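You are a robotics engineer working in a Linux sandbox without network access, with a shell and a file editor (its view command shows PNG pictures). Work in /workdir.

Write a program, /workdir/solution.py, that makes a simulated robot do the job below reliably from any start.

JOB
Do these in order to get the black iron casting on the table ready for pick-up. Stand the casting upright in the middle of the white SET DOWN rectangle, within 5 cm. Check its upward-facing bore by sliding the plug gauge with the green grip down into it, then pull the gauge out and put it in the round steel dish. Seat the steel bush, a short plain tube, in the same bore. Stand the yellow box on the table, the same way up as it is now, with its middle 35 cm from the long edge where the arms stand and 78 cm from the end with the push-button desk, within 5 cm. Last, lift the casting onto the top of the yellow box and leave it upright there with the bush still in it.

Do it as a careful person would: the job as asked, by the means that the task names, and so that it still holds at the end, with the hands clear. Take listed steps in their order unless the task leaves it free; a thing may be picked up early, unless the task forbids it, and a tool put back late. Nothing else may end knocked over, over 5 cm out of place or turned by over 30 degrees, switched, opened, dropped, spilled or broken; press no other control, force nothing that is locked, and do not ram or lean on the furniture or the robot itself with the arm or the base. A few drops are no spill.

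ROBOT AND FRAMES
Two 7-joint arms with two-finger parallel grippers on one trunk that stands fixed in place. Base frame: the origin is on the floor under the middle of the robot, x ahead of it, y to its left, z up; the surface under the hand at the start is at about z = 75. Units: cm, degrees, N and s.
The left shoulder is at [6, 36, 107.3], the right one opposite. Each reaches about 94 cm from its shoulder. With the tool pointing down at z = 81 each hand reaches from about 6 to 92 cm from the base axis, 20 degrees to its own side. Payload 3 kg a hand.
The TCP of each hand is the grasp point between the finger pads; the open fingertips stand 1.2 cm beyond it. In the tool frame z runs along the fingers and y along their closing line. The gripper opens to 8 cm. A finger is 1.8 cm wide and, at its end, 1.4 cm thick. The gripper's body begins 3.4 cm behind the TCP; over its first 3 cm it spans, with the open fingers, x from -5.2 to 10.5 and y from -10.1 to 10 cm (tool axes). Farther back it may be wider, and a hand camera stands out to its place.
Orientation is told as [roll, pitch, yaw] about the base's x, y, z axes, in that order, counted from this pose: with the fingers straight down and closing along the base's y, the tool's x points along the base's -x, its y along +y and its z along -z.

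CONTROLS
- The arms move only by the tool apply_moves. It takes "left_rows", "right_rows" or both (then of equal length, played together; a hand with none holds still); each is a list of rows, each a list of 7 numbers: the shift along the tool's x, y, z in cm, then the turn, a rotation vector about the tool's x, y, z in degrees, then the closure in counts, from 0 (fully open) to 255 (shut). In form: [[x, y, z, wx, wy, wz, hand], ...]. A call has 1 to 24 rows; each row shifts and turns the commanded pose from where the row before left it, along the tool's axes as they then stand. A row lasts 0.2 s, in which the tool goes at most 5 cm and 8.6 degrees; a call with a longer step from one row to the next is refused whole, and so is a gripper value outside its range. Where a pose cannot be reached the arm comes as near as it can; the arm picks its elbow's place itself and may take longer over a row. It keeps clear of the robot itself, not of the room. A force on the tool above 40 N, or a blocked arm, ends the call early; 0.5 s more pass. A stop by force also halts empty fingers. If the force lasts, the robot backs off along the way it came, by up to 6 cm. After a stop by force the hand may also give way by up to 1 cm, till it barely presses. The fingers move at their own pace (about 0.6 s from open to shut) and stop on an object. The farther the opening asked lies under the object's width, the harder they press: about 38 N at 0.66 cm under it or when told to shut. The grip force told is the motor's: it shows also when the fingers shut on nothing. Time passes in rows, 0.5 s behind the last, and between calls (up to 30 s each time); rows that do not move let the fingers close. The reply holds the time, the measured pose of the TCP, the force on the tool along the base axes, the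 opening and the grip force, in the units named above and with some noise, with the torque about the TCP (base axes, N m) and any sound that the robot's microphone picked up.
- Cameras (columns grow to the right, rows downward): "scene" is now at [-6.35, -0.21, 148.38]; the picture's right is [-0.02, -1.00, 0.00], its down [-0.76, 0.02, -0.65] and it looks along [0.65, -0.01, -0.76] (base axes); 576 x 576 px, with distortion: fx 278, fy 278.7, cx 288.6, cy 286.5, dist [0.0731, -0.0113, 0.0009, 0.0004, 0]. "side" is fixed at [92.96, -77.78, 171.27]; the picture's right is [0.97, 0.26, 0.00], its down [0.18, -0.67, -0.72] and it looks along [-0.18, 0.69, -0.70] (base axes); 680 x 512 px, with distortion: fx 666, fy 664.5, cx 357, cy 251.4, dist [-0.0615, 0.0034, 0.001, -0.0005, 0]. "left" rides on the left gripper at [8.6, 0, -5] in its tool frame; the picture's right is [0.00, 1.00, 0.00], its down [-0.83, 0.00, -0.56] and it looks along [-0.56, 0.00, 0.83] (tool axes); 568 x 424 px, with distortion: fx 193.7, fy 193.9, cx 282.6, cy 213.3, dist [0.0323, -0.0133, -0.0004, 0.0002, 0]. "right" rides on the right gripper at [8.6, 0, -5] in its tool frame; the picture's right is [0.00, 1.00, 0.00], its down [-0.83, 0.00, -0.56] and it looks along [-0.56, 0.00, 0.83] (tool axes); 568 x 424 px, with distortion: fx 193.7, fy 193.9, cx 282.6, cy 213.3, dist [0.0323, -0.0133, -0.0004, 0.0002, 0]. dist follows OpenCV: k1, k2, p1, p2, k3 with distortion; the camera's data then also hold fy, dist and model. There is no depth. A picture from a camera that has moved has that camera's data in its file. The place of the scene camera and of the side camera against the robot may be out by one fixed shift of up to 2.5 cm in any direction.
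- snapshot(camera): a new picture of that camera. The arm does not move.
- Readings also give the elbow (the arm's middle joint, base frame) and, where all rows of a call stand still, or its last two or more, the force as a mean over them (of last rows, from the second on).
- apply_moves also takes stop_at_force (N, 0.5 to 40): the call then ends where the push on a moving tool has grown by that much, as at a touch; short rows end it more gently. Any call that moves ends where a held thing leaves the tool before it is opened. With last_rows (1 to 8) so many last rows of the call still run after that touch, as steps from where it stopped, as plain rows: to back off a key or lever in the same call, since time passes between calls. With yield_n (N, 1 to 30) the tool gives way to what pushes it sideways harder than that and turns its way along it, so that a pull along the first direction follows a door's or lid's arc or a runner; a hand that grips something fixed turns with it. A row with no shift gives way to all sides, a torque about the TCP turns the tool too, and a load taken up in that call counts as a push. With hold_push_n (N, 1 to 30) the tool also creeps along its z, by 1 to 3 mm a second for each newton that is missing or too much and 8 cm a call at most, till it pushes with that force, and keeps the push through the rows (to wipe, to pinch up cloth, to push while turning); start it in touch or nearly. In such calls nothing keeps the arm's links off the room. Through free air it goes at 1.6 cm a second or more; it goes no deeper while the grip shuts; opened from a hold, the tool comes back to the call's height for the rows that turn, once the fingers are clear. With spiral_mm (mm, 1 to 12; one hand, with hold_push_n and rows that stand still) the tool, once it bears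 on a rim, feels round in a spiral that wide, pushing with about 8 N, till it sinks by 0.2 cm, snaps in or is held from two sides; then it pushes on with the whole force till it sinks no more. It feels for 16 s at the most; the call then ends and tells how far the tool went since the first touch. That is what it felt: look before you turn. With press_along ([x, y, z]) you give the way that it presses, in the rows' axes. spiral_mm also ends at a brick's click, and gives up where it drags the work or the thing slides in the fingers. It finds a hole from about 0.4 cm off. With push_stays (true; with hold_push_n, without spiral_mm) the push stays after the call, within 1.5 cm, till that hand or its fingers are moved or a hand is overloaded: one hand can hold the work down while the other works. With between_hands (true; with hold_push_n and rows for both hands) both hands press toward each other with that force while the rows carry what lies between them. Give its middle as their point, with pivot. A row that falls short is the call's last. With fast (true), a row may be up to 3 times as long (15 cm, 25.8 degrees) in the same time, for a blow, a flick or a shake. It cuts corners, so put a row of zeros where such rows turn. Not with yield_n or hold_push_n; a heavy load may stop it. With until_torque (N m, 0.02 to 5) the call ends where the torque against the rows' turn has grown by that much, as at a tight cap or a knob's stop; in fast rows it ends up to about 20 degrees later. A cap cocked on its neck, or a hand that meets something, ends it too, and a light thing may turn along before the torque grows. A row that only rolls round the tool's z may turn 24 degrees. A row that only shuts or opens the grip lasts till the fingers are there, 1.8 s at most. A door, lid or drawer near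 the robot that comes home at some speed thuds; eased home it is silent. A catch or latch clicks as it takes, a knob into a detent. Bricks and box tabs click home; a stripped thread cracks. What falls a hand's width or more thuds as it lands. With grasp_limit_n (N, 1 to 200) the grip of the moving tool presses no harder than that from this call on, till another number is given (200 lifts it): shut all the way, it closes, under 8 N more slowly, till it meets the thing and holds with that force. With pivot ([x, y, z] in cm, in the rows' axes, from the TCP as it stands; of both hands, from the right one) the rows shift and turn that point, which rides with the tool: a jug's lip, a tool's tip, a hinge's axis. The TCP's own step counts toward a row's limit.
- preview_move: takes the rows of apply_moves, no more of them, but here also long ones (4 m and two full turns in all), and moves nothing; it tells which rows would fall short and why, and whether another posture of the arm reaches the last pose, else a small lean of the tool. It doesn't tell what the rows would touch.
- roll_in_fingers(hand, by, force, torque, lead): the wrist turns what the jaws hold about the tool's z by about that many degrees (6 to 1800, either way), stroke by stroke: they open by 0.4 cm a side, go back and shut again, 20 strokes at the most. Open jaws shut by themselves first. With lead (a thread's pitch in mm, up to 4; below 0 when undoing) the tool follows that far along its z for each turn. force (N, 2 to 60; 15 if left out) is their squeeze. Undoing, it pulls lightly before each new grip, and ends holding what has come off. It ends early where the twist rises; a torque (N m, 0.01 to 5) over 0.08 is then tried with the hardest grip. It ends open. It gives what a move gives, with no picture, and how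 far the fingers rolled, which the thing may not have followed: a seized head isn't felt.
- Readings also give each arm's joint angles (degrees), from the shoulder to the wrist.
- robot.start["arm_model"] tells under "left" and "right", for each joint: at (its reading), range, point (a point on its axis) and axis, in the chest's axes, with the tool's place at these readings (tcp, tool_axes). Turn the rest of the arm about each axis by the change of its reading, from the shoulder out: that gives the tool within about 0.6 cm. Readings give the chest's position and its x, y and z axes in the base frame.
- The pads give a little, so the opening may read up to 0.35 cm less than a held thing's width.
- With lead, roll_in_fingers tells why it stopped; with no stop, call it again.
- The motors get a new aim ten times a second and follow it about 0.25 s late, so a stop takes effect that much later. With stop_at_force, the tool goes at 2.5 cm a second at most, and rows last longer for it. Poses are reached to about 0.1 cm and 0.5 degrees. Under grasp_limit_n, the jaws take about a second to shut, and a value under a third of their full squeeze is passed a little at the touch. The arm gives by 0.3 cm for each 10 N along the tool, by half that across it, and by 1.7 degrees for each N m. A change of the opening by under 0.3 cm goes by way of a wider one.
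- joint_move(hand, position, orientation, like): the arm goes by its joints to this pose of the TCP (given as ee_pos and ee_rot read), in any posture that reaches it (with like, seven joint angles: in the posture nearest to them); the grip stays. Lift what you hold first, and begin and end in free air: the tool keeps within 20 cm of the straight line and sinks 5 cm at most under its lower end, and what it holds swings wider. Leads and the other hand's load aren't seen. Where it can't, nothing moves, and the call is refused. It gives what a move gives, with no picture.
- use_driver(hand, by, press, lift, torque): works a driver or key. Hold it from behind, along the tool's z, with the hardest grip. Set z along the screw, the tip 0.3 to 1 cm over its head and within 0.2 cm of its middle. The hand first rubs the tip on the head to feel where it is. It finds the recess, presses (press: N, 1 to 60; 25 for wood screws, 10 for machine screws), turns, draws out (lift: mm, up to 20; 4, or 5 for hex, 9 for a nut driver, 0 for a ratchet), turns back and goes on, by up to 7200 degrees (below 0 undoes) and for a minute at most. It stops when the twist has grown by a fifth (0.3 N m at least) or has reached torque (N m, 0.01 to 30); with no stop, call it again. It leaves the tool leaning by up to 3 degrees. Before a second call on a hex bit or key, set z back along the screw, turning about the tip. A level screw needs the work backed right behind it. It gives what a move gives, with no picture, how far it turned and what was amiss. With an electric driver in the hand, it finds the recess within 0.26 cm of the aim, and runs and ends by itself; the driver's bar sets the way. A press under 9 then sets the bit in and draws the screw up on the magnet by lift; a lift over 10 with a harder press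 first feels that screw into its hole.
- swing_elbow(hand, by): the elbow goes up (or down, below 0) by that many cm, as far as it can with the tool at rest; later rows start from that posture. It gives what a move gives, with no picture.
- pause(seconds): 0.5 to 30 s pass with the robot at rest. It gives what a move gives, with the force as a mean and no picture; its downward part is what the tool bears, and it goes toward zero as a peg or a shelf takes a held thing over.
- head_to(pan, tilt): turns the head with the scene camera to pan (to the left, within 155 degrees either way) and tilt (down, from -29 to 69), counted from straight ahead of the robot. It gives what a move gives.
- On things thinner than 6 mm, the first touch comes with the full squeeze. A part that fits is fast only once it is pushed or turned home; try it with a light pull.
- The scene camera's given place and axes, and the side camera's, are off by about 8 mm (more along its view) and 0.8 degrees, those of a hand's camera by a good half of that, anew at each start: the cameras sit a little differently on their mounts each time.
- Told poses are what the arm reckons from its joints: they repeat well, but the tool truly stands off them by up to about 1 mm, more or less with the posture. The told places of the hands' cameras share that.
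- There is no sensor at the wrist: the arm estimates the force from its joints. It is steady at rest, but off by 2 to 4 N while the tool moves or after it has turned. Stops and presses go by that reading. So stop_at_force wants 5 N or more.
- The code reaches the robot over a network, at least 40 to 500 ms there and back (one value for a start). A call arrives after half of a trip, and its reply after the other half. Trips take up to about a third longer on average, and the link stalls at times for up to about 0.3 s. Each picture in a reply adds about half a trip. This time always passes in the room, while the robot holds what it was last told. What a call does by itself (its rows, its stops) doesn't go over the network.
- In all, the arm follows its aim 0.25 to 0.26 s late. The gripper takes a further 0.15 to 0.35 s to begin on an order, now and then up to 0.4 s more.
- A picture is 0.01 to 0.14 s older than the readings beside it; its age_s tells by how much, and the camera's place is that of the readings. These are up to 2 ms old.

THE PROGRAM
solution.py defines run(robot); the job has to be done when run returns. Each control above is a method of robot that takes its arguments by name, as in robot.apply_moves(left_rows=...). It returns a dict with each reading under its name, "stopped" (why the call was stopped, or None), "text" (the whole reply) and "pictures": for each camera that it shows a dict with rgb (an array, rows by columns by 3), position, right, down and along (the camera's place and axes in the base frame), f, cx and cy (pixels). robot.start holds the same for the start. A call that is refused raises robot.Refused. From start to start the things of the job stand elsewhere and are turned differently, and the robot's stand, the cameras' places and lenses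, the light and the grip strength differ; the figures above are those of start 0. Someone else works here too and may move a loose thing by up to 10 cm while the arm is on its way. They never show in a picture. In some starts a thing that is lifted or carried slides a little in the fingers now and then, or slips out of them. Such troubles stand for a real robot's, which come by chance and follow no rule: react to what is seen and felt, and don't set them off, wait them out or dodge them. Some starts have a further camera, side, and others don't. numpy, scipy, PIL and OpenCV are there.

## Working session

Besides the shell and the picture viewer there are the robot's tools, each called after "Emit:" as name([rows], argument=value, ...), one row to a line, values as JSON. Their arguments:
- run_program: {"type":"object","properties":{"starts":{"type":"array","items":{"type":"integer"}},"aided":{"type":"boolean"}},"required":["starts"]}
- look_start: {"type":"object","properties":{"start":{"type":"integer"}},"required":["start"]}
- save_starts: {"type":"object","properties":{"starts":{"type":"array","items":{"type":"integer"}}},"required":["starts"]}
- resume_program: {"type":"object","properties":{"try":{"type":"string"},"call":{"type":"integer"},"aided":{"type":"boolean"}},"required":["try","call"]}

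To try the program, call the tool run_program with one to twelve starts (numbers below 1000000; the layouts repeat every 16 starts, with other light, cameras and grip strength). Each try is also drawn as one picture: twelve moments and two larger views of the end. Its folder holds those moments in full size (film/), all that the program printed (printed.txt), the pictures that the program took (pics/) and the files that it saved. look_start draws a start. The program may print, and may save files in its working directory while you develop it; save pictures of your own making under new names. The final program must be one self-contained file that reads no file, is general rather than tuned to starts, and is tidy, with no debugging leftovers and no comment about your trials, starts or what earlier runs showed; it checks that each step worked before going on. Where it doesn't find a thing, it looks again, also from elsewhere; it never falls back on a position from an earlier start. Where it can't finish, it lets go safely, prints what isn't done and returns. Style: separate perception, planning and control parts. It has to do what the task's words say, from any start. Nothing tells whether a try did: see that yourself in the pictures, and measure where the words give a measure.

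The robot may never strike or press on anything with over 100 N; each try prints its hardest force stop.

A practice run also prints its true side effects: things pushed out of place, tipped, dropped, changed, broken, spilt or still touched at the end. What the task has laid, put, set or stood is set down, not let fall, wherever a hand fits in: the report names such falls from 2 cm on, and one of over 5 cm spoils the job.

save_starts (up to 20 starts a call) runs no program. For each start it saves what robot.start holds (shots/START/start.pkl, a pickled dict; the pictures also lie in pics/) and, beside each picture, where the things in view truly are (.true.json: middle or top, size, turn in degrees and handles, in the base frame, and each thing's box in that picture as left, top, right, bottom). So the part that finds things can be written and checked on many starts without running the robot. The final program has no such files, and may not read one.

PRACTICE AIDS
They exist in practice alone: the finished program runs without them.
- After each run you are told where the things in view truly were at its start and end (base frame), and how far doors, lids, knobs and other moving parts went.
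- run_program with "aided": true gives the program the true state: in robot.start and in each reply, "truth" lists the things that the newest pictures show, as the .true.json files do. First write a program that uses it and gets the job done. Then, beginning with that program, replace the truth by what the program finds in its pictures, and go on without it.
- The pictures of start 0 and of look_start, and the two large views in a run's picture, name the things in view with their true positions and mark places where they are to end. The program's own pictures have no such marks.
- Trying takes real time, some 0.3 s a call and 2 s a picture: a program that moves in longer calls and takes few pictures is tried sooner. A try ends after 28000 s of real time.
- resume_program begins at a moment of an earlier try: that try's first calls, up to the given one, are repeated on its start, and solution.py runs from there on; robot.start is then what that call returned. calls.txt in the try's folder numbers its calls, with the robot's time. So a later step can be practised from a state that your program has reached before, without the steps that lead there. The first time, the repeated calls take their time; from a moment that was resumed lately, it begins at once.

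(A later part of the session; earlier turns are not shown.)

```bash
cd /workdir && cat src/4_job.py
```

```text
# ======================================================================================================
# The job
# ======================================================================================================

# Poses for the survey: x and y from the middle of the rectangle, yaw and tilt.
SURVEY = {"left": [(-14, 3, 70, 0), (-14, 0, 0, -10), (-8, -2, -90, 0), (-5, -5, -165, 0)],
          "right": [(-14, -18, -45, 0), (-16, -22, 10, -5), (-10, -20, 90, 0), (-8, -15, 165, 0)]}
SURVEY_SHIFTS = [(0, 0, 0, 0), (4, -14, -35, 0), (-8, 7, 35, 0)]
HEAD_POSES = [(-15, 55), (10, 48), (25, 42)]
VIEWS = {"box": (30, 22), "gauge": (24, 36)}  # for a close look: the distance, and the least slant from the vertical
HEIGHTS = {"box": BOX_TOP, "casting": BORE_TOP, "dish": DISH_RIM, "gauge": 8.0, "bush": 5.2}
ATTEMPTS, SETBACKS = 4, 10


class Job:
    def __init__(self, robot):
        self.rig = Rig(robot)
        self.eyes = Eyes(self.rig)
        self.places = {}
        self.planner = Planner(self.rig, self.places)
        self.box_goal = None
        self.surveyed = False  # whether the places are fresh from a survey
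        self.misses = 0  # how many surveys have missed something
        self.checked = False  # whether the gauge has been down the bore
        self.held = None  # the hold on the peg that is in a hand
        self.fallen = set()  # the pegs that have slipped out and were not set down since
        self.lifted = None  # while the casting is in the air: the grips on it, where it stood and where it goes
        self.exits = {}  # for each hand that is at a thing: how wide it opens, and its way out from a pose

    # ---- getting about ----

    def confirmed(self, side, ways):
        """The best of some ways that the robot itself finds in reach, or None."""
        return next((way for way in ways[:8] if self.rig.in_reach({side: way.route[1:]})), None)

    def go(self, side, ways):
        way = self.confirmed(side, ways)
        if way:
            self.rig.travel({side: way.route})
        return way

    def park(self, *sides):
        rig, arms = self.rig, self.planner.arms
        for attempt in range(ATTEMPTS + 2):
            ways = {side: self.planner.ways_to_rest(side) for side in sides
                    if np.abs(rig.joints(side) - arms[side].rest).max() > 10}
            if not ways:
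                return
            for side in sorted(ways, key=lambda side: cheapest(ways[side])):
                if self.go(side, ways[side]) or (attempt and rig.pose(side)[2] > CRUISE - 6):
                    if rig.swing(side, PARKED[side], arms[side].rest):
                        break
            else:
                rig.play({side: [drawn_back(rig.pose(side), way) for way in (2, 4, 6)] for side in ways})
        raise Setback("an arm finds no way back to its rest")

    def leave(self):
        """Opens the hands that are at a thing and takes them clear of it."""
        exits, self.exits, self.held = self.exits, {}, None
        if exits:
            self.rig.set_opening(list(exits), max(opening for opening, _ in exits.values()), grasp_limit_n=200)
            self.rig.travel({side: way_out(self.rig.pose(side)) for side, (_, way_out) in exits.items()},
                            step=2.5, eased=True)

    # ---- looking ----

    def find_area(self):
        """Finds the rectangle roughly, with the head's camera. After a miss, the arms clear its view and it turns."""
        if self.misses:
            self.park(*SIDES)
            self.rig.turn_head(*HEAD_POSES[self.misses % len(HEAD_POSES)])
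        area = self.eyes.rough_area()
        if area is None:
            self.misses += 1
            raise Setback("the SET DOWN rectangle is not to be seen")
        return area

    def survey_views(self, side):
        """Pictures of the table from one hand. After a survey that missed something, they are from elsewhere."""
        arm, views = self.planner.arms[side], []
        self.park(other(side))
        for dx, dy, yaw, tilt in np.add(SURVEY[side], SURVEY_SHIFTS[self.misses % len(SURVEY_SHIFTS)]):
            out = self.places["area"][:2] + (dx, dy) - arm.shoulder[:2]
            point = arm.shoulder[:2] + out * min(1, 68 / np.linalg.norm(out))
            if self.go(side, self.planner.ways_to(side, arm.pose([*point, CRUISE], yaw, tilt))):
                views.append(self.eyes.take(side))
        return views

    def close_views(self, name, side):
        """Pictures of a thing from two sides."""
        point, views, yaw = raised(self.places[name], HEIGHTS[name])[:3], [], None
        for _ in range(2):
            way = self.go(side, self.planner.viewpoints(side, point, *VIEWS.get(name, (24, 22)), yaw))
            if way:
                views.append(self.eyes.take(side))
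                yaw = way.route[-1][3]
        return views

    def note(self, name, views, near=None):
        place = self.eyes.find(name, views, self.places, near)
        if place is None:
            self.misses += near is None
            raise Setback(f"the {name} is not to be seen" if near is None else f"the {name} is not where it was")
        self.places[name] = place

    def survey(self):
        """Looks over the table with both hands and notes the places of all things."""
        if self.box_goal is None:
            self.places["area"] = self.find_area()
        views = self.survey_views("left") + self.survey_views("right")
        if self.box_goal is None:
            area = self.eyes.calibrate(views, self.places["area"]) if views else None
            if area is None:
                self.misses += 1
                raise Setback("the hands' cameras do not show the SET DOWN rectangle")
            self.places["area"] = area
            self.box_goal = to_base(self.eyes.table_corner(views, area), (BOX_FROM_EDGE, -BOX_FROM_END, 0))[:2]
        if views:
            self.places["box"] = self.eyes.likeliest("box", "box", views, self.places)[1]
            views += self.close_views("box", "right")
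        for name in HEIGHTS:
            self.note(name, views)
        self.surveyed = True

    def look(self, name, side):
        self.note(name, self.close_views(name, side), self.places[name])

    def glance(self, name, side):
        """Looks at a thing from where the hand is. Notes its place and tells whether it has stayed there."""
        before, view = self.places[name], self.eyes.take(side)
        if self.held:
            view.hide(self.held.hull(self.rig.pose(side)))
        self.note(name, [view], before)
        place = self.places[name]
        is_round = name not in ("casting", "box") and not lying(place)
        place[3] = before[3] if is_round else wrap(place[3], before[3])
        return np.linalg.norm(place[:3] - before[:3]) < 1.0 and abs(place[3] - before[3]) < (12 if lying(place) else 5)

    # ---- the casting ----

    def enter_carry(self, spots):
        """Clears the way for the casting if need be, and swings the arms to the start of a carry."""
        planner, start = self.planner, self.places["casting"]
        self.park(*SIDES)
        movable = [name for name in (*PEGS, "box") if self.places[name][2] == TABLE == start[2] == spots[0][0][2]]
        carries = planner.casting_carries(spots, movable)
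        if carries and carries[0].blockers:
            for name in carries[0].blockers:
                self.put_aside(name, planner.places_aside(name, carries[0]))
            self.park(*SIDES)
            carries = planner.casting_carries(spots)
        for carry in [carry for carry in carries if not carry.blockers][:10]:
            routes = {side: carry_route(grip, start, carry.goal, carry.height) for side, grip in carry.grips.items()}
            order = planner.entry_order(carry)
            if order and all(self.rig.swing(side, routes[side][0], carry.postures[side]) for side in order):
                if self.rig.in_reach(routes):
                    return carry, routes
            self.park(*SIDES)
        raise Setback("the two hands cannot carry the casting there")

    def put_aside(self, name, places):
        for place in places[:6]:
            if name == "box":
                return self.draw_box(place[:2])
            self.places["spot"] = place
            if self.planner.errands(name, ["spot"]):
                return self.stand(name, "spot")
        raise Setback(f"the {name} is in the way, and there is no place for it")

    def reach_walls(self, carry, routes):
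        """Brings the open hands down over the walls. Returns whether the casting has stayed in its place."""
        rig = self.rig
        rig.set_opening(SIDES, WALL_OPENING)
        rig.travel({side: route[:3] for side, route in routes.items()})
        self.exits = dict.fromkeys(SIDES, (WALL_OPENING, lambda pose: [drawn_back(pose, 8)]))
        for height in (HOVER - 4, 0):
            seen = {}
            for side in SIDES:
                if not self.glance("casting", side):
                    return False
                seen[side] = self.places["casting"]
            self.places["casting"] = (seen["left"] + seen["right"]) / 2
            poses = {side: grip_at(seen[side], carry.grips[side]) for side in SIDES}
            rig.travel({side: [np.array([*pose[:2], rig.pose(side)[2], *pose[3:]])] for side, pose in poses.items()})
            self.exits = dict.fromkeys(SIDES, (WALL_OPENING - 0.5, off_wall))
            if rig.feel({side: raised(pose, height) for side, pose in poses.items()}, 9):
                raise Setback("a hand met something on its way down to the casting")
        return True

    def carry_casting(self, spots):
        rig = self.rig
        for _ in range(ATTEMPTS):
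            carry, routes = self.enter_carry(spots)
            if self.reach_walls(carry, routes):
                break
            self.leave()
        else:
            raise Setback("the casting does not stay in its place")
        rig.close_gently(SIDES)
        if not all(rig.holds(side, 1.75) for side in SIDES):
            raise Setback("the fingers missed the casting's walls")
        start = self.places["casting"]
        grips = {side: np.array([*to_local(start, rig.pose(side)[:3]), rig.pose(side)[3] - start[3], grip[4]])
                 for side, grip in carry.grips.items()}
        self.lifted = grips, start, carry.goal
        self.move_casting(raised(start, 3), 0.7)
        if rig.load(SIDES) < 0.6 * CASTING_WEIGHT:
            raise Setback("the casting did not come up")
        self.move_casting(raised(start, carry.height - start[2]))
        self.move_casting(raised(carry.goal, carry.height - carry.goal[2]))
        self.move_casting(raised(carry.goal, 2.8))
        self.lower_casting(4.3)
        self.note_casting(carry.goal)
        self.leave()
        self.park(*SIDES)

    def note_casting(self, place):
        for name in self.planner.cargo():
            self.places[name] = raised(place, BORE_BOTTOM)
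        self.places["casting"] = place

    def move_casting(self, goal, step=2.4):
        rig, start, grips = self.rig, self.places["casting"], self.lifted[0]
        way = max(np.linalg.norm(goal[:3] - start[:3]) / step, abs(goal[3] - start[3]) / 6)
        stations = [casting_between(start, goal, share) for share in progress(int(np.ceil(1.5 * way + 0.01)), True)]
        stopped = rig.play({side: [grip_at(place, grips[side]) for place in stations] for side in SIDES})
        self.note_casting(min(stations[::-1], key=lambda place: sum(
            np.linalg.norm(grip_at(place, grips[side])[:3] - rig.pose(side)[:3]) for side in SIDES)))
        rig.expect_free(stopped)
        if not all(rig.holds(side, 1.75) for side in SIDES):
            raise Setback("a hand has lost its grip on the casting")

    def lower_casting(self, depth):
        """Lowers both hands till the casting's weight is off them."""
        rig = self.rig
        rig.feel({side: raised(rig.pose(side), -depth) for side in SIDES}, 8)
        for _ in range(14):
            if rig.load(SIDES) < 8:
                self.lifted = None
                return
            rig.shift(SIDES, (0, 0, -0.25), step=0.2)
        raise Setback("the casting found nothing to stand on")

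    def casting_to_area(self):
        middle = self.places["area"][:3]
        toward = self.planner.arms["right"].shoulder - middle
        toward = np.array([*toward[:2], 0]) / np.hypot(*toward[:2])
        self.carry_casting([(middle + off * toward, yaw + flip, off / 2 + abs(yaw - 90) / 100)
                            for off in (0, 2.5) for yaw in (60, 90, 120) for flip in (0, 180)])
        self.look("casting", "left")

    def casting_to_box(self):
        box = self.places["box"]
        along = to_base([0, 0, 0, box[3]], (0, 1, 0))
        along = along * np.sign(along @ (self.planner.arms["left"].shoulder - box[:3]))
        top = to_base(box, BOX_TOP_MIDDLE)
        self.carry_casting([(top + off * along, box[3] + 90 + turn + flip, off / 2 + abs(turn) / 30)
                            for off in (0, 2.5) for turn in (0, -30, 30, -60, 60, 90) for flip in (0, 180)])

    # ---- the gauge and the bush ----

    def reach_peg(self, hold, route):
        """Brings the open hand down a route to a peg and shuts it. Returns whether the peg had stayed in its place."""
        rig, name, side, planned = self.rig, hold.name, hold.side, self.places[hold.name]
        opening, clear = PEGS[name].width + PEG_PLAY, 4.5 if lying(planned) else PEGS[name].pinch + 1.5
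        rig.set_opening([side], opening)
        rig.travel({side: route[:-1]})
        grip = np.array([*to_local(planned, route[-1][:3]), route[-1][3] - planned[3], route[-1][4]])
        for height in (clear, 0):
            if not self.glance(name, side):
                self.leave()
                return False
            pose = grip_at(self.places[name], grip)
            self.exits = {side: (opening, lambda pose: [raised(pose, HOVER)])}
            if height:
                rig.travel({side: [raised(pose, HOVER), raised(pose, height)]}, step=3)
        rig.travel({side: [raised(pose, clear)]})
        rig.trim(side, raised(pose, clear))
        if rig.feel({side: raised(rig.pose(side), -clear)}, 8):
            raise Setback(f"the hand met something on its way down to the {name}")
        rig.set_opening([side], 0)
        if not rig.holds(side, hold.width):
            raise Setback(f"the fingers missed the {name}")
        self.held, self.exits = hold, {side: (PEGS[name].width + 0.9, hold.way_out)}
        self.fallen.add(name)
        rig.shift([side], (0, 0, 3 if planned[2] == TABLE else 5), step=0.9)
        return True

    def take(self, name, homes):
        """Takes a peg by its top, with the hand that can bring it to these homes. Returns the hold on it."""
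        for _ in range(ATTEMPTS):
            if self.held:
                break
            self.park(*SIDES)
            if lying(self.places[name]):
                self.set_upright(name)
                continue
            for errand in self.planner.errands(name, homes):
                if self.rig.in_reach({errand.hold.side: [pose for way in errand.ways for pose in way.route[1:]]}):
                    self.reach_peg(errand.hold, errand.ways[0].route)
                    break
            else:
                raise Setback(f"no hand can take the {name} where it has to go")
        if not self.held:
            raise Setback(f"the {name} does not stay in its place")
        return self.held

    def set_upright(self, name):
        spot = self.places.get("spot")
        plan = self.planner.righting(name)
        if not plan:
            raise Setback(f"the {name} lies where no hand can pick it up")
        hold, way, self.places["spot"] = plan
        if self.reach_peg(hold, way.route):
            self.stand(name, "spot")
        if spot is not None:
            self.places["spot"] = spot

    def bring(self, home):
        """Brings the held peg to the entry of a home. Returns the lowest pose that the hand can have in there."""
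        rig, hold = self.rig, self.held
        for _ in range(ATTEMPTS):
            way = self.confirmed(hold.side, self.planner.bring_peg(hold, home))
            if not way:
                self.planner.failures.append((hold.name, hold.side))
                raise Setback(f"the hand cannot bring the {hold.name} to the {home}")
            rig.travel({hold.side: way.route[:4]}, step=4, eased=True)
            if not rig.holds(hold.side, hold.width):
                raise Setback(f"the {hold.name} has slipped out")
            if home == "spot" or self.glance(home, hold.side):
                entry = np.array([*self.places[home][:2], *way.route[3][2:]])
                rig.travel({hold.side: [entry]})
                rig.trim(hold.side, entry, hold.height)
                return raised(entry, hold.lowest(home) - ENTRIES[home])
        raise Setback(f"the {home} does not stay in its place")

    def slide_into_bore(self):
        """Slides the held peg down the bore, to the bottom or as far as the fingers can go with it.

        Where it stands on the rim, or leans and binds, the hand feels round for the bore's axis.
        """
        rig, hold, side = self.rig, self.held, self.held.side
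        lowest = self.bring("casting")
        rim, left = BORE_TOP - hold.lowest("casting"), np.inf  # heights over the lowest pose
        rig.travel({side: [at_height(rig.pose(side), lowest[2] + rim + 1.2)]}, step=1)
        for _ in range(2 * ATTEMPTS):
            rig.feel({side: at_height(rig.pose(side), lowest[2] - (0.6 if hold.name == "gauge" else 0))}, 9, step=0.2)
            before, left = left, rig.measured(side)[0][2] - lowest[2]
            if left > rim - 0.5 or left > max(0.4, before - 0.2):
                rig.search_hole(side)
                left = rig.measured(side)[0][2] - lowest[2]
            if left < 0.4 or before - 0.1 < left < 1.2:
                break
        if left > 1.2 or apart(rig.pose(side), lowest) > 1.5 or not rig.holds(side, hold.width):
            raise Setback(f"the {hold.name} did not go down into the bore")

    def push_home(self):
        """Lets the bush go in the bore and pushes on it with the shut fingers, which feel how high it stands."""
        rig, hold, side = self.rig, self.held, self.held.side
        seated = at_height(rig.pose(side), self.places["casting"][2] + BORE_BOTTOM + hold.height + PEGS["bush"].pinch)
        self.held, self.exits = None, {side: (0, lambda pose: [raised(pose, HOVER)])}
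        rig.set_opening([side], hold.width + 0.9)
        rig.travel({side: [raised(seated, 2.5)]}, step=2)
        rig.set_opening([side], 0)
        if not rig.feel({side: raised(seated, -0.8)}, 8) or rig.measured(side)[0][2] > seated[2] + 0.4:
            raise Setback("the bush is not at the bottom of the bore")

    def let_go(self, hold, home):
        self.leave()
        self.fallen.discard(hold.name)
        self.places[hold.name] = raised(self.places[home], SEATS[home])
        self.look(hold.name, hold.side)

    def stand(self, name, home):
        """Stands a peg in the dish or on a spot of the table."""
        hold = self.take(name, [home])
        lowest = self.bring(home)
        if not self.rig.feel({hold.side: at_height(self.rig.pose(hold.side), lowest[2] - 1.2)}, 6):
            raise Setback(f"the {name} found nothing to stand on")
        self.let_go(hold, home)

    def check_bore(self):
        hold = self.take("gauge", ["casting", "dish"])
        self.slide_into_bore()
        self.rig.shift([hold.side], (0, 0, 5), step=0.9)
        self.checked = True

    def gauge_to_dish(self):
        self.stand("gauge", "dish")

    def seat_bush(self):
        hold = self.take("bush", ["casting"])
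        self.slide_into_bore()
        self.push_home()
        self.let_go(hold, "casting")

    # ---- the box ----

    def draw_box(self, goal):
        rig = self.rig
        self.park(*SIDES)
        self.look("box", "right")
        for _ in range(ATTEMPTS):
            self.park(*SIDES)
            slide = next((slide for slide in self.planner.box_slides(goal)[:8]
                          if self.confirmed(slide[1], slide[:1])), None)
            if not slide:
                raise Setback("no hand can get hold of the box")
            way, side, grip, width = slide
            rig.set_opening([side], BOX_OPENING)
            rig.travel({side: way.route[:4]})
            if self.glance("box", side):
                break
        else:
            raise Setback("the box does not stay in its place")
        pose = grip_at(self.places["box"], grip)
        pose[3] = wrap(pose[3], way.route[3][3])
        rig.travel({side: [drawn_back(pose, HOVER), drawn_back(pose, 4.5)]}, step=3)
        self.exits = {side: (BOX_OPENING, lambda pose: [drawn_back(pose, HOVER)])}
        if rig.feel({side: pose}, 7):
            raise Setback("the hand met something on its way to the box")
        rig.set_opening([side], 0)
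        if not rig.holds(side, width):
            raise Setback("the fingers missed the box")
        rig.travel({side: [shifted(pose, by) for by in box_shifts(self.places["box"], goal)]}, step=1.5, eased=True)
        self.places["box"][:2] = goal
        self.leave()
        self.park(*SIDES)
        self.look("box", "right")

    def move_box(self):
        self.draw_box(self.box_goal)

    # ---- the whole ----

    def stands_in(self, name, home, within):
        place, seat = self.places[name], raised(self.places[home], SEATS[home])
        return name not in self.fallen and apart(place, seat) < within and abs(place[2] - seat[2]) < 0.6

    def undone(self):
        """The steps that the known places still call for, in their order, each with what it is for."""
        middle, box = to_base(self.places["casting"], CASTING_MIDDLE), self.places["box"]
        on_box = middle[2] > TABLE + BOX_TOP / 2
        box_off = apart(box, self.box_goal) > TOLERANCE - 1.5
        calls = [
            (on_box and box_off or not self.checked and apart(middle, self.places["area"]) > TOLERANCE - 1,
             self.casting_to_area, "standing the casting in the rectangle"),
            (not self.checked, self.check_bore, "checking the bore"),
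            (not self.stands_in("gauge", "dish", 5.5), self.gauge_to_dish, "putting the gauge in the dish"),
            (not self.stands_in("bush", "casting", 1.2), self.seat_bush, "seating the bush"),
            (box_off, self.move_box, "standing the box in its place"),
            (not on_box, self.casting_to_box, "lifting the casting onto the box")]
        return [(step, purpose) for called, step, purpose in calls if called]

    def free_hands(self):
        """Sets down what the hands hold and takes them clear."""
        rig, hold = self.rig, self.held
        if self.lifted and rig.load(SIDES) > CASTING_WEIGHT / 2:
            grips, *ends = self.lifted
            here = self.places["casting"]
            if ends:
                self.lifted, end = (grips,), min(ends, key=lambda end: apart(end, here))
                self.move_casting(raised(end, max(0, here[2] - end[2])))
            self.lower_casting(here[2] - TABLE + 1.5)
        self.lifted = None
        if hold and rig.holds(hold.side, hold.width):
            rig.shift([hold.side], (0, 0, max(0, TABLE + 6 + hold.height - rig.pose(hold.side)[2])), step=0.9)
            for _, self.places["spot"] in self.planner.free_places(hold.name, self.places[hold.name]):
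                if self.planner.bring_peg(hold, "spot"):
                    return self.stand(hold.name, "spot")
            rig.feel({hold.side: at_height(rig.pose(hold.side), TABLE + hold.height - 1)}, 6)
        self.leave()

    def advance(self, troubled):
        """Takes the next step, after trouble from a fresh start. Returns whether all is done and has been seen so."""
        if troubled:
            self.free_hands()
        if troubled or not self.places:
            self.survey()
        if self.undone():
            self.surveyed = False
            self.undone()[0][0]()
            return False
        if not self.surveyed:
            self.survey()
        self.park(*SIDES)
        return not self.undone()

    def give_up(self):
        for _ in range(ATTEMPTS):
            if self.attempt(self.free_hands) is not None and self.attempt(self.park, *SIDES) is not None:
                break
        if all(name in self.places for name in HEIGHTS):
            print("Not done:", "; ".join([purpose for _, purpose in self.undone()] or ["the last look at the result"]))
        else:
            print("Not done: the whole job, as its things were not all found")

    def attempt(self, step, *arguments):
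        """What a step returns, as a truth value, or None if it met with a setback."""
        try:
            return bool(step(*arguments))
        except (Setback, self.rig.robot.Refused) as setback:
            print("Setback:", str(setback).split("\n")[0][:120])
            return None

    def do(self):
        setbacks, done = 0, False
        while not done and setbacks <= SETBACKS:
            done = self.attempt(self.advance, done is None)
            setbacks += done is None
        if done:
            print("The job is done.")
        else:
            self.give_up()


def run(robot):
    Job(robot).do()
```

```bash
cd /workdir && cat src/9_debug.py; cat dev/tl.sh dev/ctx.sh; ls dev
```

```text
# ---------------- practice only ----------------
import pickle, time, traceback
SHOTS, STEP, ARMS = [], [''], {}
np.set_printoptions(precision=2, suppress=True, linewidth=200)
_log = open('log.txt', 'w')
_print = print
def log(*a):
    _print(*a, file=_log, flush=True)

def _picture(self, camera):
    got = self.robot.snapshot(camera=camera)
    self.truth = got.get('truth')
    SHOTS.append(dict(cam=camera, pic=got['pictures'][camera], truth=self.truth, step=STEP[0], clock=self.readings['clock'], caller=[f.name for f in traceback.extract_stack()[-6:-1]],
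                      pose=self.pose(camera) if camera in SIDES else None, opening=self.opening(camera) if camera in SIDES else None))
    return got['pictures'][camera]
Rig.picture = _picture

_play = Rig.play
def play(self, paths, **o):
    if not ARMS: ARMS.update({h: Arm(h, self.robot.start) for h in SIDES})
    pred = {h: ARMS[h].follow(self.joints(h), np.array([paths[h]]))[0][0, -1] for h in paths}
    s = _play(self, paths, **o); r = self.readings
    for h in paths:
        if not s and np.abs(pred[h] - self.joints(h)).max() > 12: print('  POSTURE t%.0f' % r['clock'], STEP[0], h, np.round(pred[h]).astype(int), np.round(self.joints(h)).astype(int))
    log('   t%.0f' % r['clock'], traceback.extract_stack()[-2].name, *[(h[0], np.round(r[h + '_ee_pos'], 2).tolist(), np.round(self.pose(h)[3:]).tolist(), 'F', np.round(r[h + '_wrist_force']).astype(int).tolist(), 'w', r[h + '_gripper_width'], round(r[h + '_finger_force']), 'q', np.round(r[h + '_joint angles']).astype(int).tolist()) for h in paths], s or '')
    if s and 'as much as was asked' not in s and 'it sank' not in s: print('  STOP t%.0f' % r['clock'], STEP[0])
    return s
Rig.play = play

_swing = Rig.swing
def swing(self, side, pose, posture):
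    q0, t0 = self.joints(side), self.readings['clock']
    if not _swing(self, side, pose, posture):
        print('  NOSWING', STEP[0], side); return False
    log('   t%.0f swing' % self.readings['clock'], side, pose, np.round(q0).astype(int), '->', np.round(self.joints(side)).astype(int), '%.1fs' % (self.readings['clock'] - t0))
    if np.abs(self.joints(side) - posture).max() > 15: print('  SWING', STEP[0], side, np.round(posture).astype(int), np.round(self.joints(side)).astype(int))
    return True
Rig.swing = swing
_in_reach = Rig.in_reach
def in_reach(self, routes):
    r = _in_reach(self, routes)
    if not r: print('  NOREACH', STEP[0])
    return r
Rig.in_reach = in_reach

def _wrap(cls, name, show=None, loud=False):
    f = getattr(cls, name)
    def g(self, *a, **k):
        t = time.process_time()
        if loud: STEP[0] = name; log('STEP', name)
        r = f(self, *a, **k)
        log(name, [x for x in a if isinstance(x, (str, int, float))], '->', show(self, r) if show else r, '(%.1fs)' % (time.process_time() - t))
        return r
    setattr(cls, name, g)
for _n in ('survey', 'casting_to_area', 'check_bore', 'gauge_to_dish', 'seat_bush', 'move_box', 'casting_to_box'): _wrap(Job, _n, loud=True)
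_wrap(Eyes, 'likeliest', lambda s, r: (round(float(r[0]), 2), r[1])); _wrap(Planner, 'errands', lambda s, r: [(round(float(e.cost), 1), e.hold.side, e.hold.tilt) for e in r]); _wrap(Planner, 'box_slides', lambda s, r: r and (round(float(r[0][0].cost), 1), r[0][1:]))
_wrap(Planner, 'righting', lambda s, r: r and (r[0], r[1].cost, r[1].route[-1], r[2])); _wrap(Job, 'confirmed', lambda s, r: r and (round(float(r.cost), 1), r.route[2:]))
_wrap(Planner, 'casting_carries', lambda s, r: (len(r), r and r[0])); _wrap(Planner, 'places_aside', lambda s, r: r[:2])

_glance = Job.glance
def glance(self, name, side):
    before = self.places[name].copy(); r = _glance(self, name, side)
    if not r: print('  MOVED', STEP[0], name, before, '->', self.places[name], 't%.0f' % self.rig.readings['clock'])
    if self.held and self.rig.truth:
        for t in self.rig.truth:
            if t['name'].endswith(self.held.name):
                d = np.array(t['centre']) - self.rig.measured(side)[0]; d[2] += self.held.height - PEGS[self.held.name].length / 2
                log('held', t['name'], d, t['tilt'])
                if np.abs(d).max() > 0.5 or t['tilt'] > 1: print('  SLID', t['name'], d, t['tilt'])
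    return r
Job.glance = glance
_put_aside = Job.put_aside
def put_aside(self, name, places):
    print('  aside', name, self.places[name], places[:1]); return _put_aside(self, name, places)
Job.put_aside = put_aside

_run = run
def run(robot):
    try:
        _run(robot)
    except Exception:
        log(traceback.format_exc()); _print('CRASH', traceback.format_exc()[-500:])
    finally:
        pickle.dump(SHOTS, open('shots.pkl', 'wb'))

def print(*a, **k):
    log('PRINT', *a); _print(*a, **k)
#!/bin/bash
# tail of a run's log: tl.sh RUN N
tail -n ${2:-8} /workdir/runs/$1/log.txt | sed "s/'//g; s/np.float64//g; s/array//g" | cut -c1-${3:-330}
#!/bin/bash
# context round setbacks: ctx.sh RUN before after maxcount width
grep -m ${4:-2} -B ${2:-5} -A ${3:-1} "PRINT Setback" /workdir/runs/$1/log.txt | sed "s/'//g; s/np.float64//g; s/array//g" | grep -v "PRINT   STOP" | cut -c1-${5:-300}
b1.py
b2.py
b3.py
b4.py
b5.py
cloud.npy
ctx.sh
data.py
draw.py
e1.py
e10.py
e2.py
e3.py
e4.py
e5.py
e6.py
e7.py
e8.py
e9.py
g1.py
geo.py
h1.py
held.pkl
ins.py
kin.py
m0.npy
m1.py
m2.py
m3.py
m4.py
m5.py
m6.py
mount0.npy
mounts.pkl
o1.py
o2.py
o3.py
o4.py
o5.py
o6.py
o7.py
o8.py
off.py
p1.py
p2.py
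pe.py
solution_027.py
t1.py
t2.py
t3.py
t4.py
t5.py
t6.py
t7.py
tl.sh
x1_tail.py
x2_tail.py
x3_tail.py
xlib.py
```

```bash
cd /workdir && sed -n 298,362p src/2_planning.py
```

```text
    hover = raised(grip_at(start, grip), HOVER)
    near = drawn_back(hover, 6)
    return ([raised(near, max(0, CRUISE - 2 - near[2])), near, hover] + [grip_at(place, grip) for place in stations]
            + off_wall(grip_at(goal, grip)))


def bore_hidden(casting, pose):
    """The dislike of a pose over the bore from which the hand's camera has to look past the tall wall."""
    return 2.5 * max(0, 1 - abs(wrap(pose[3] - casting[3] + 80)) / 70)


def box_shifts(place, goal):
    """The box first comes forward, clear of the small parts beside it, and then goes along the table."""
    dx, dy = goal[0] - place[0], goal[1] - place[1]
    return [(dx, min(dy, 0), 0), (dx, dy, 0)]


def transit(here, goal, height):
    """Waypoints from pose to pose, at no less than a height on the way across."""
    return [here, raised(here, max(0, height - here[2])), raised(goal, max(0, height - goal[2])), goal]


def ranked(ways):
    return sorted((way for way in ways if np.isfinite(way.cost)), key=lambda way: way.cost)


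def cheapest(ways):
    return ways[0].cost if ways else np.inf


def other(side):
    return SIDES[1 - SIDES.index(side)]


class Planner:
    """Chooses grips and routes that the arms reach and that keep clear of everything known."""

    def __init__(self, rig, places):
        self.rig, self.places = rig, places
        self.arms = {side: Arm(side, rig.readings) for side in SIDES}
        self.failures = []  # a peg and a hand, for each time that the hand could not bring it home

    # ---- one hand ----

    def _standing(self, side, posture=None):
        posture = self.rig.joints(side) if posture is None else posture
        return self.arms[side].balls(posture[None, None])

    def _judged(self, side, routes, stages, opening, target=None, hold=None, posture=None):
        """The motions of one arm along routes, with all their costs. stages tells how each leg stands to the target."""
        motions = Motions(self.arms[side], routes, steps_for(np.array(routes)), stages, opening,
                          self.rig.joints(side) if posture is None else posture,
                          load=hold.foot() if hold else np.zeros((0, 3)))
        motions.cost += meeting(motions.balls, self._standing(other(side)))[:, 0]
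        for name, place in self.places.items():
            if not (hold and name == hold.name) and np.isfinite(motions.cost).any():
                motions.cost += motions.near(name, place, name == target)
        return motions

    def _ways(self, side, ends, stages, opening, heights=None, after=None, **how):
        """The ways to some endings (dislike, list of poses), the best first; from here, or after another way.

        The hand crosses the table at no less than one of some heights (height, dislike). An empty hand keeps high.
        """
        here, posture = (after.route[-1], after.posture) if after else (self.rig.pose(side), None)
```

```bash
cd /workdir && cat runs/031_start14/printed.txt | cut -c1-200; grep -n -v "^   t" runs/031_start14/log.txt | sed "s/'//g; s/np.float64//g; s/array//g" | cut -c1-200 | head -120
```

```text
  STOP t93 casting_to_area
Setback: stopped in row 6 (right hand): the force on the tool passed its limit at 40 N (the readings are from after the stop); th
Setback: the dish is not to be seen
Setback: the dish is not to be seen
  STOP t424 seat_bush
Setback: stopped in row 7 (left hand): the force on the tool passed its limit at 40 N (the readings are from after the stop); the
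Setback: the bush is not to be seen
Setback: no hand can take the bush where it has to go
Setback: no hand can take the bush where it has to go
Setback: no hand can take the bush where it has to go
Setback: no hand can take the bush where it has to go
Setback: no hand can take the bush where it has to go
Setback: no hand can take the bush where it has to go
Not done: seating the bush; standing the box in its place; lifting the casting onto the box
1:STEP survey
2:confirmed [right] -> (0.1, [([ 42., -44., 113.,  40.,   0.]), ([ 42., -44., 113.,  40.,   0.])]) (0.0s)
5:confirmed [left] -> (0.5, [([ 49.1 ,  19.99, 107.  ,  70.  ,   0.  ]), ([ 49.1 ,  19.99, 107.  ,  70.  ,   0.  ])]) (0.0s)
7:confirmed [left] -> (0.3, [([ 49.1 ,  16.99, 107.  ,   0.  , -10.  ]), ([ 49.1 ,  16.99, 107.  ,   0.  , -10.  ])]) (0.0s)
9:confirmed [left] -> (0.5, [([ 55.1 ,  14.99, 107.  , -90.  ,   0.  ]), ([ 55.1 ,  14.99, 107.  , -90.  ,   0.  ])]) (0.0s)
11:confirmed [left] -> (0.3, [([  58.1 ,   11.99,  107.  , -165.  ,    0.  ]), ([  58.1 ,   11.99,  107.  , -165.  ,    0.  ])]) (0.0s)
13:confirmed [left] -> (0.2, [([ 44.,  28., 113., -45.,   0.]), ([ 44.,  28., 113., -45.,   0.])]) (0.0s)
16:confirmed [right] -> (0.7, [([ 49.1 ,  -1.01, 107.  , -45.  ,   0.  ]), ([ 49.1 ,  -1.01, 107.  , -45.  ,   0.  ])]) (0.0s)
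18:confirmed [right] -> (0.3, [([ 47.1 ,  -5.01, 107.  ,  10.  ,  -5.  ]), ([ 47.1 ,  -5.01, 107.  ,  10.  ,  -5.  ])]) (0.0s)
20:confirmed [right] -> (0.4, [([ 53.1 ,  -3.01, 107.  ,  90.  ,   0.  ]), ([ 53.1 ,  -3.01, 107.  ,  90.  ,   0.  ])]) (0.0s)
22:confirmed [right] -> (0.4, [([ 55.1 ,   1.99, 107.  , 165.  ,   0.  ]), ([ 55.1 ,   1.99, 107.  , 165.  ,   0.  ])]) (0.0s)
24:likeliest [box, box] -> (0.3, ([ 81.63, -29.79,  75.  , 269.14])) (2.1s)
25:confirmed [right] -> (1.5, [([ 74.44, -33.94, 117.44,  30.  ,  10.  ]), ([ 74.44, -33.94, 117.44,  30.  ,  10.  ])]) (0.0s)
27:confirmed [right] -> (1.9, [([ 75.08, -18.45, 114.81, -60.  ,  24.  ]), ([ 75.08, -18.45, 114.81, -60.  ,  24.  ])]) (0.0s)
29:likeliest [box, box] -> (0.78, ([ 81.65, -30.06,  75.  , 269.39])) (3.0s)
30:likeliest [casting, casting] -> (1.75, ([39.95, -7.88, 75.  , 96.67])) (2.5s)
31:likeliest [dish, dish] -> (1.11, ([35.13, 41.09, 75.  , -0.41])) (0.6s)
32:likeliest [gauge, gauge] -> (1.28, ([46.37, 21.26, 75.  ,  0.  ])) (2.8s)
33:likeliest [bush, bush] -> (1.44, ([68.71, -2.23, 75.  ,  0.  ])) (2.3s)
34:survey [] -> None (15.3s)
35:STEP casting_to_area
36:confirmed [right] -> (0.3, [([ 42., -44., 113.,  40.,   0.]), ([ 42., -44., 113.,  40.,   0.])]) (0.0s)
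39:casting_carries [] -> (24, Carry(cost=(4.870682204514551), grips={left: ([  5. ,  -3.5,   4.2, 180. ,  22. ]), right: ([-0.3,  4.5,  8.4,  0. , 28. ])}, postures={left: ([-13.47, -17.6 ,  53.69, 13
44:likeliest [casting, casting] -> (0.72, ([39.94, -7.91, 75.  , 96.48])) (0.1s)
45:likeliest [casting, casting] -> (0.63, ([39.99, -7.8 , 75.  , 96.94])) (0.1s)
48:likeliest [casting, casting] -> (0.63, ([39.89, -8.  , 75.  , 96.22])) (0.1s)
49:likeliest [casting, casting] -> (0.61, ([39.99, -7.72, 75.  , 96.79])) (0.1s)
56:PRINT   STOP t93 casting_to_area
57:PRINT Setback: stopped in row 6 (right hand): the force on the tool passed its limit at 40 N (the readings are from after the stop); th
65:STEP survey
66:confirmed [right] -> (0.5, [([ 35.86, -12.44, 107.  ,  96.79,   0.  ]), ([ 35.86, -12.44, 107.  ,  96.79,   0.  ])]) (0.0s)
69:confirmed [left] -> None (0.0s)
70:confirmed [left] -> None (0.0s)
71:confirmed [left] -> None (0.0s)
72:confirmed [left] -> None (0.0s)
73:confirmed [left] -> (0.5, [([ 43.3 ,  14.11, 107.  , 276.22,   0.  ]), ([ 43.3 ,  14.11, 107.  , 276.22,   0.  ])]) (0.0s)
76:confirmed [right] -> (0.7, [([ 46.99,  -0.93, 107.  , -45.  ,   0.  ]), ([ 46.99,  -0.93, 107.  , -45.  ,   0.  ])]) (0.0s)
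78:confirmed [right] -> (0.3, [([ 44.99,  -4.93, 107.  ,  10.  ,  -5.  ]), ([ 44.99,  -4.93, 107.  ,  10.  ,  -5.  ])]) (0.0s)
80:confirmed [right] -> (0.4, [([ 50.99,  -2.93, 107.  ,  90.  ,   0.  ]), ([ 50.99,  -2.93, 107.  ,  90.  ,   0.  ])]) (0.0s)
82:confirmed [right] -> (0.4, [([ 52.99,   2.07, 107.  , 165.  ,   0.  ]), ([ 52.99,   2.07, 107.  , 165.  ,   0.  ])]) (0.0s)
84:likeliest [box, box] -> (0.14, ([ 81.6 , -29.76,  75.  , 269.2 ])) (0.7s)
85:confirmed [right] -> (1.5, [([ 74.41, -33.91, 117.44,  30.  ,  10.  ]), ([ 74.41, -33.91, 117.44,  30.  ,  10.  ])]) (0.0s)
87:confirmed [right] -> (1.9, [([ 75.05, -18.43, 114.81, -60.  ,  24.  ]), ([ 75.05, -18.43, 114.81, -60.  ,  24.  ])]) (0.0s)
89:likeliest [box, box] -> (0.74, ([ 81.68, -30.06,  75.  , 269.24])) (1.2s)
90:likeliest [casting, casting] -> (1.41, ([40.02, -8.1 , 75.  , 96.97])) (1.0s)
91:likeliest [dish, dish] -> (0.56, ([36.72, -4.64, 75.  ,  0.03])) (0.3s)
92:PRINT Setback: the dish is not to be seen
93:STEP survey
94:confirmed [right] -> (0.3, [([ 42., -44., 113.,  40.,   0.]), ([ 42., -44., 113.,  40.,   0.])]) (0.0s)
97:confirmed [left] -> (0.6, [([ 50.99,   6.07, 107.  ,  35.  ,   0.  ]), ([ 50.99,   6.07, 107.  ,  35.  ,   0.  ])]) (0.0s)
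99:confirmed [left] -> (0.3, [([ 50.99,   3.07, 107.  , -35.  , -10.  ]), ([ 50.99,   3.07, 107.  , -35.  , -10.  ])]) (0.0s)
101:confirmed [left] -> (0.5, [([  56.99,    1.07,  107.  , -125.  ,    0.  ]), ([  56.99,    1.07,  107.  , -125.  ,    0.  ])]) (0.0s)
103:confirmed [left] -> (0.3, [([  59.99,   -1.93,  107.  , -200.  ,    0.  ]), ([  59.99,   -1.93,  107.  , -200.  ,    0.  ])]) (0.0s)
105:confirmed [left] -> (0.5, [([ 44.,  28., 113., -45.,   0.]), ([ 44.,  28., 113., -45.,   0.])]) (0.0s)
108:confirmed [right] -> (0.9, [([ 50.99, -14.93, 107.  , -80.  ,   0.  ]), ([ 50.99, -14.93, 107.  , -80.  ,   0.  ])]) (0.0s)
110:confirmed [right] -> (0.3, [([ 48.99, -18.93, 107.  , -25.  ,  -5.  ]), ([ 48.99, -18.93, 107.  , -25.  ,  -5.  ])]) (0.0s)
112:confirmed [right] -> (0.4, [([ 54.99, -16.93, 107.  ,  55.  ,   0.  ]), ([ 54.99, -16.93, 107.  ,  55.  ,   0.  ])]) (0.0s)
114:confirmed [right] -> (0.4, [([ 56.99, -11.93, 107.  , 130.  ,   0.  ]), ([ 56.99, -11.93, 107.  , 130.  ,   0.  ])]) (0.0s)
116:likeliest [box, box] -> (0.54, ([ 81.7 , -29.92,  75.  , 269.05])) (1.4s)
117:confirmed [right] -> (1.4, [([ 74.51, -34.06, 117.44,  30.  ,  10.  ]), ([ 74.51, -34.06, 117.44,  30.  ,  10.  ])]) (0.0s)
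119:confirmed [right] -> (1.9, [([ 75.15, -18.58, 114.81, -60.  ,  24.  ]), ([ 75.15, -18.58, 114.81, -60.  ,  24.  ])]) (0.0s)
121:likeliest [box, box] -> (0.93, ([ 81.67, -29.95,  75.  , 269.14])) (2.3s)
122:likeliest [casting, casting] -> (1.86, ([40.03, -7.98, 75.  , 96.61])) (1.9s)
123:likeliest [dish, dish] -> (0.68, ([36.21, -5.62, 75.  , -0.01])) (0.6s)
124:PRINT Setback: the dish is not to be seen
125:STEP survey
126:confirmed [right] -> (0.4, [([ 42., -44., 113.,  40.,   0.]), ([ 42., -44., 113.,  40.,   0.])]) (0.0s)
129:confirmed [left] -> (0.8, [([ 38.99,  27.07, 107.  , 105.  ,   0.  ]), ([ 38.99,  27.07, 107.  , 105.  ,   0.  ])]) (0.0s)
131:confirmed [left] -> (0.3, [([ 38.99,  24.07, 107.  ,  35.  , -10.  ]), ([ 38.99,  24.07, 107.  ,  35.  , -10.  ])]) (0.0s)
133:confirmed [left] -> (0.5, [([ 44.99,  22.07, 107.  , -55.  ,   0.  ]), ([ 44.99,  22.07, 107.  , -55.  ,   0.  ])]) (0.0s)
135:confirmed [left] -> (0.3, [([  47.99,   19.07,  107.  , -130.  ,    0.  ]), ([  47.99,   19.07,  107.  , -130.  ,    0.  ])]) (0.0s)
137:confirmed [left] -> (0.1, [([ 44.,  28., 113., -45.,   0.]), ([ 44.,  28., 113., -45.,   0.])]) (0.0s)
140:confirmed [right] -> (0.6, [([ 38.99,   6.07, 107.  , -10.  ,   0.  ]), ([ 38.99,   6.07, 107.  , -10.  ,   0.  ])]) (0.0s)
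142:confirmed [right] -> (0.3, [([ 36.99,   2.07, 107.  ,  45.  ,  -5.  ]), ([ 36.99,   2.07, 107.  ,  45.  ,  -5.  ])]) (0.0s)
144:confirmed [right] -> (0.5, [([ 42.99,   4.07, 107.  , 125.  ,   0.  ]), ([ 42.99,   4.07, 107.  , 125.  ,   0.  ])]) (0.0s)
146:confirmed [right] -> (0.4, [([ 44.99,   9.07, 107.  , 200.  ,   0.  ]), ([ 44.99,   9.07, 107.  , 200.  ,   0.  ])]) (0.0s)
148:likeliest [box, box] -> (0.26, ([ 81.75, -29.55,  75.  , 269.41])) (2.0s)
149:confirmed [right] -> (1.5, [([ 74.56, -33.7 , 117.44,  30.  ,  10.  ]), ([ 74.56, -33.7 , 117.44,  30.  ,  10.  ])]) (0.0s)
151:confirmed [right] -> (1.9, [([ 75.2 , -18.22, 114.81, -60.  ,  24.  ]), ([ 75.2 , -18.22, 114.81, -60.  ,  24.  ])]) (0.0s)
153:likeliest [box, box] -> (0.73, ([ 81.64, -30.14,  75.  , 269.29])) (2.0s)
154:likeliest [casting, casting] -> (1.8, ([40.  , -7.86, 75.  , 96.17])) (2.2s)
155:likeliest [dish, dish] -> (1.53, ([35.18, 41.13, 75.  , -0.13])) (0.6s)
156:likeliest [gauge, gauge] -> (1.19, ([46.34, 21.33, 75.  ,  0.  ])) (3.1s)
157:likeliest [bush, bush] -> (0.64, ([68.77, -2.18, 75.  ,  0.  ])) (2.4s)
158:survey [] -> None (13.2s)
159:STEP casting_to_area
160:confirmed [right] -> (0.4, [([ 42., -44., 113.,  40.,   0.]), ([ 42., -44., 113.,  40.,   0.])]) (0.0s)
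163:casting_carries [] -> (24, Carry(cost=(4.814651458641343), grips={left: ([  5. ,  -3.5,   4.2, 180. ,  22. ]), right: ([-0.3,  4.5,  8.4,  0. , 28. ])}, postures={left: ([-13.52, -17.21,  53.61, 1
168:likeliest [casting, casting] -> (0.72, ([40.11, -7.87, 75.  , 97.27])) (0.1s)
169:likeliest [casting, casting] -> (0.62, ([40.11, -7.82, 75.  , 97.24])) (0.1s)
172:likeliest [casting, casting] -> (0.65, ([40.  , -8.03, 75.  , 96.52])) (0.1s)
173:likeliest [casting, casting] -> (0.59, ([40.08, -7.82, 75.  , 96.86])) (0.1s)
189:confirmed [right] -> (0.2, [([ 42., -44., 113.,  40.,   0.]), ([ 42., -44., 113.,  40.,   0.])]) (0.0s)
192:confirmed [left] -> (0.5, [([ 60.7 ,  22.86, 107.  , 269.83,   0.  ]), ([ 60.7 ,  22.86, 107.  , 269.83,   0.  ])]) (0.0s)
195:confirmed [left] -> (1.1, [([ 60.96,  14.23, 107.  , -60.  ,  -4.  ]), ([ 60.96,  14.23,  96.66, -60.  ,  -4.  ])]) (0.0s)
197:confirmed [left] -> (0.7, [([60.68, 13.19, 96.66, 30.  , -4.  ]), ([60.68, 13.19, 96.66, 30.  , -4.  ])]) (0.0s)
199:likeliest [casting, casting] -> (1.0, ([61.29, 13.6 , 75.  , 90.84])) (0.1s)
200:casting_to_area [] -> None (4.2s)
201:STEP check_bore
202:confirmed [left] -> (0.3, [([ 44.,  28., 113., -45.,   0.]), ([ 44.,  28., 113., -45.,   0.])]) (0.0s)
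205:errands [gauge] -> [(8.7, left, 12), (8.7, left, -12), (9.1, left, -24), (9.2, left, 24), (10.2, left, -36), (10.4, left, 36)] (5.6s)
208:likeliest [gauge, gauge] -> (0.6, ([46.28, 21.19, 75.  ,  0.  ])) (0.1s)
210:likeliest [gauge, gauge] -> (0.75, ([46.39, 21.35, 75.  ,  0.  ])) (0.1s)
215:confirmed [left] -> (2.5, [([  61.29,   13.6 ,   97.06, -165.  ,   12.  ]), ([  61.29,   13.6 ,   92.16, -165.  ,   12.  ]), ([  61.29,   13.6 ,   85.76, -165.  ,   12.  ]), ([  61.29,   13.6 ,   
217:likeliest [casting, casting] -> (0.58, ([61.32, 13.59, 75.  , 90.39])) (0.1s)
218:held plug gauge [-0.1  -0.01 -0.09] 0
224:check_bore [] -> None (6.2s)
225:STEP gauge_to_dish
226:confirmed [left] -> (4.1, [([  35.18,   41.13,   97.06, -180.  ,   12.  ]), ([  35.18,   41.13,   90.76, -180.  ,   12.  ]), ([  35.18,   41.13,   85.96, -180.  ,   12.  ]), ([  35.18,   41.13,   
228:likeliest [dish, dish] -> (0.69, ([35.25, 41.15, 75.  , -0.08])) (0.1s)
229:held plug gauge [-0.08  0.04  0.04] 0
234:confirmed [left] -> (1.4, [([  40.02,   41.15,  107.  , -180.  ,   10.  ]), ([  40.02,   41.15,  100.39, -180.  ,   10.  ])]) (0.0s)
236:confirmed [left] -> (2.7, [([  37.63,   45.28,  100.39, -120.  ,   10.  ]), ([  37.63,   45.28,  100.39, -120.  ,   10.  ])]) (0.0s)
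238:likeliest [gauge, gauge] -> (0.91, ([35.23, 41.28, 76.4 , -0.13])) (0.2s)
239:gauge_to_dish [] -> None (0.9s)
240:STEP seat_bush
241:confirmed [left] -> (0.3, [([ 44.,  28., 113., -45.,   0.]), ([ 44.,  28., 113., -45.,   0.])]) (0.0s)
244:errands [bush] -> [(3.1, left, 0), (3.5, right, 0), (4.5, left, 12), (6.0, right, 12), (6.4, left, -12), (7.7, right, -12)] (1.6s)
247:likeliest [bush, bush] -> (0.75, ([68.69, -2.22, 75.  ,  0.  ])) (0.1s)
249:likeliest [bush, bush] -> (0.79, ([68.74, -2.24, 75.  ,  0.  ])) (0.1s)
```

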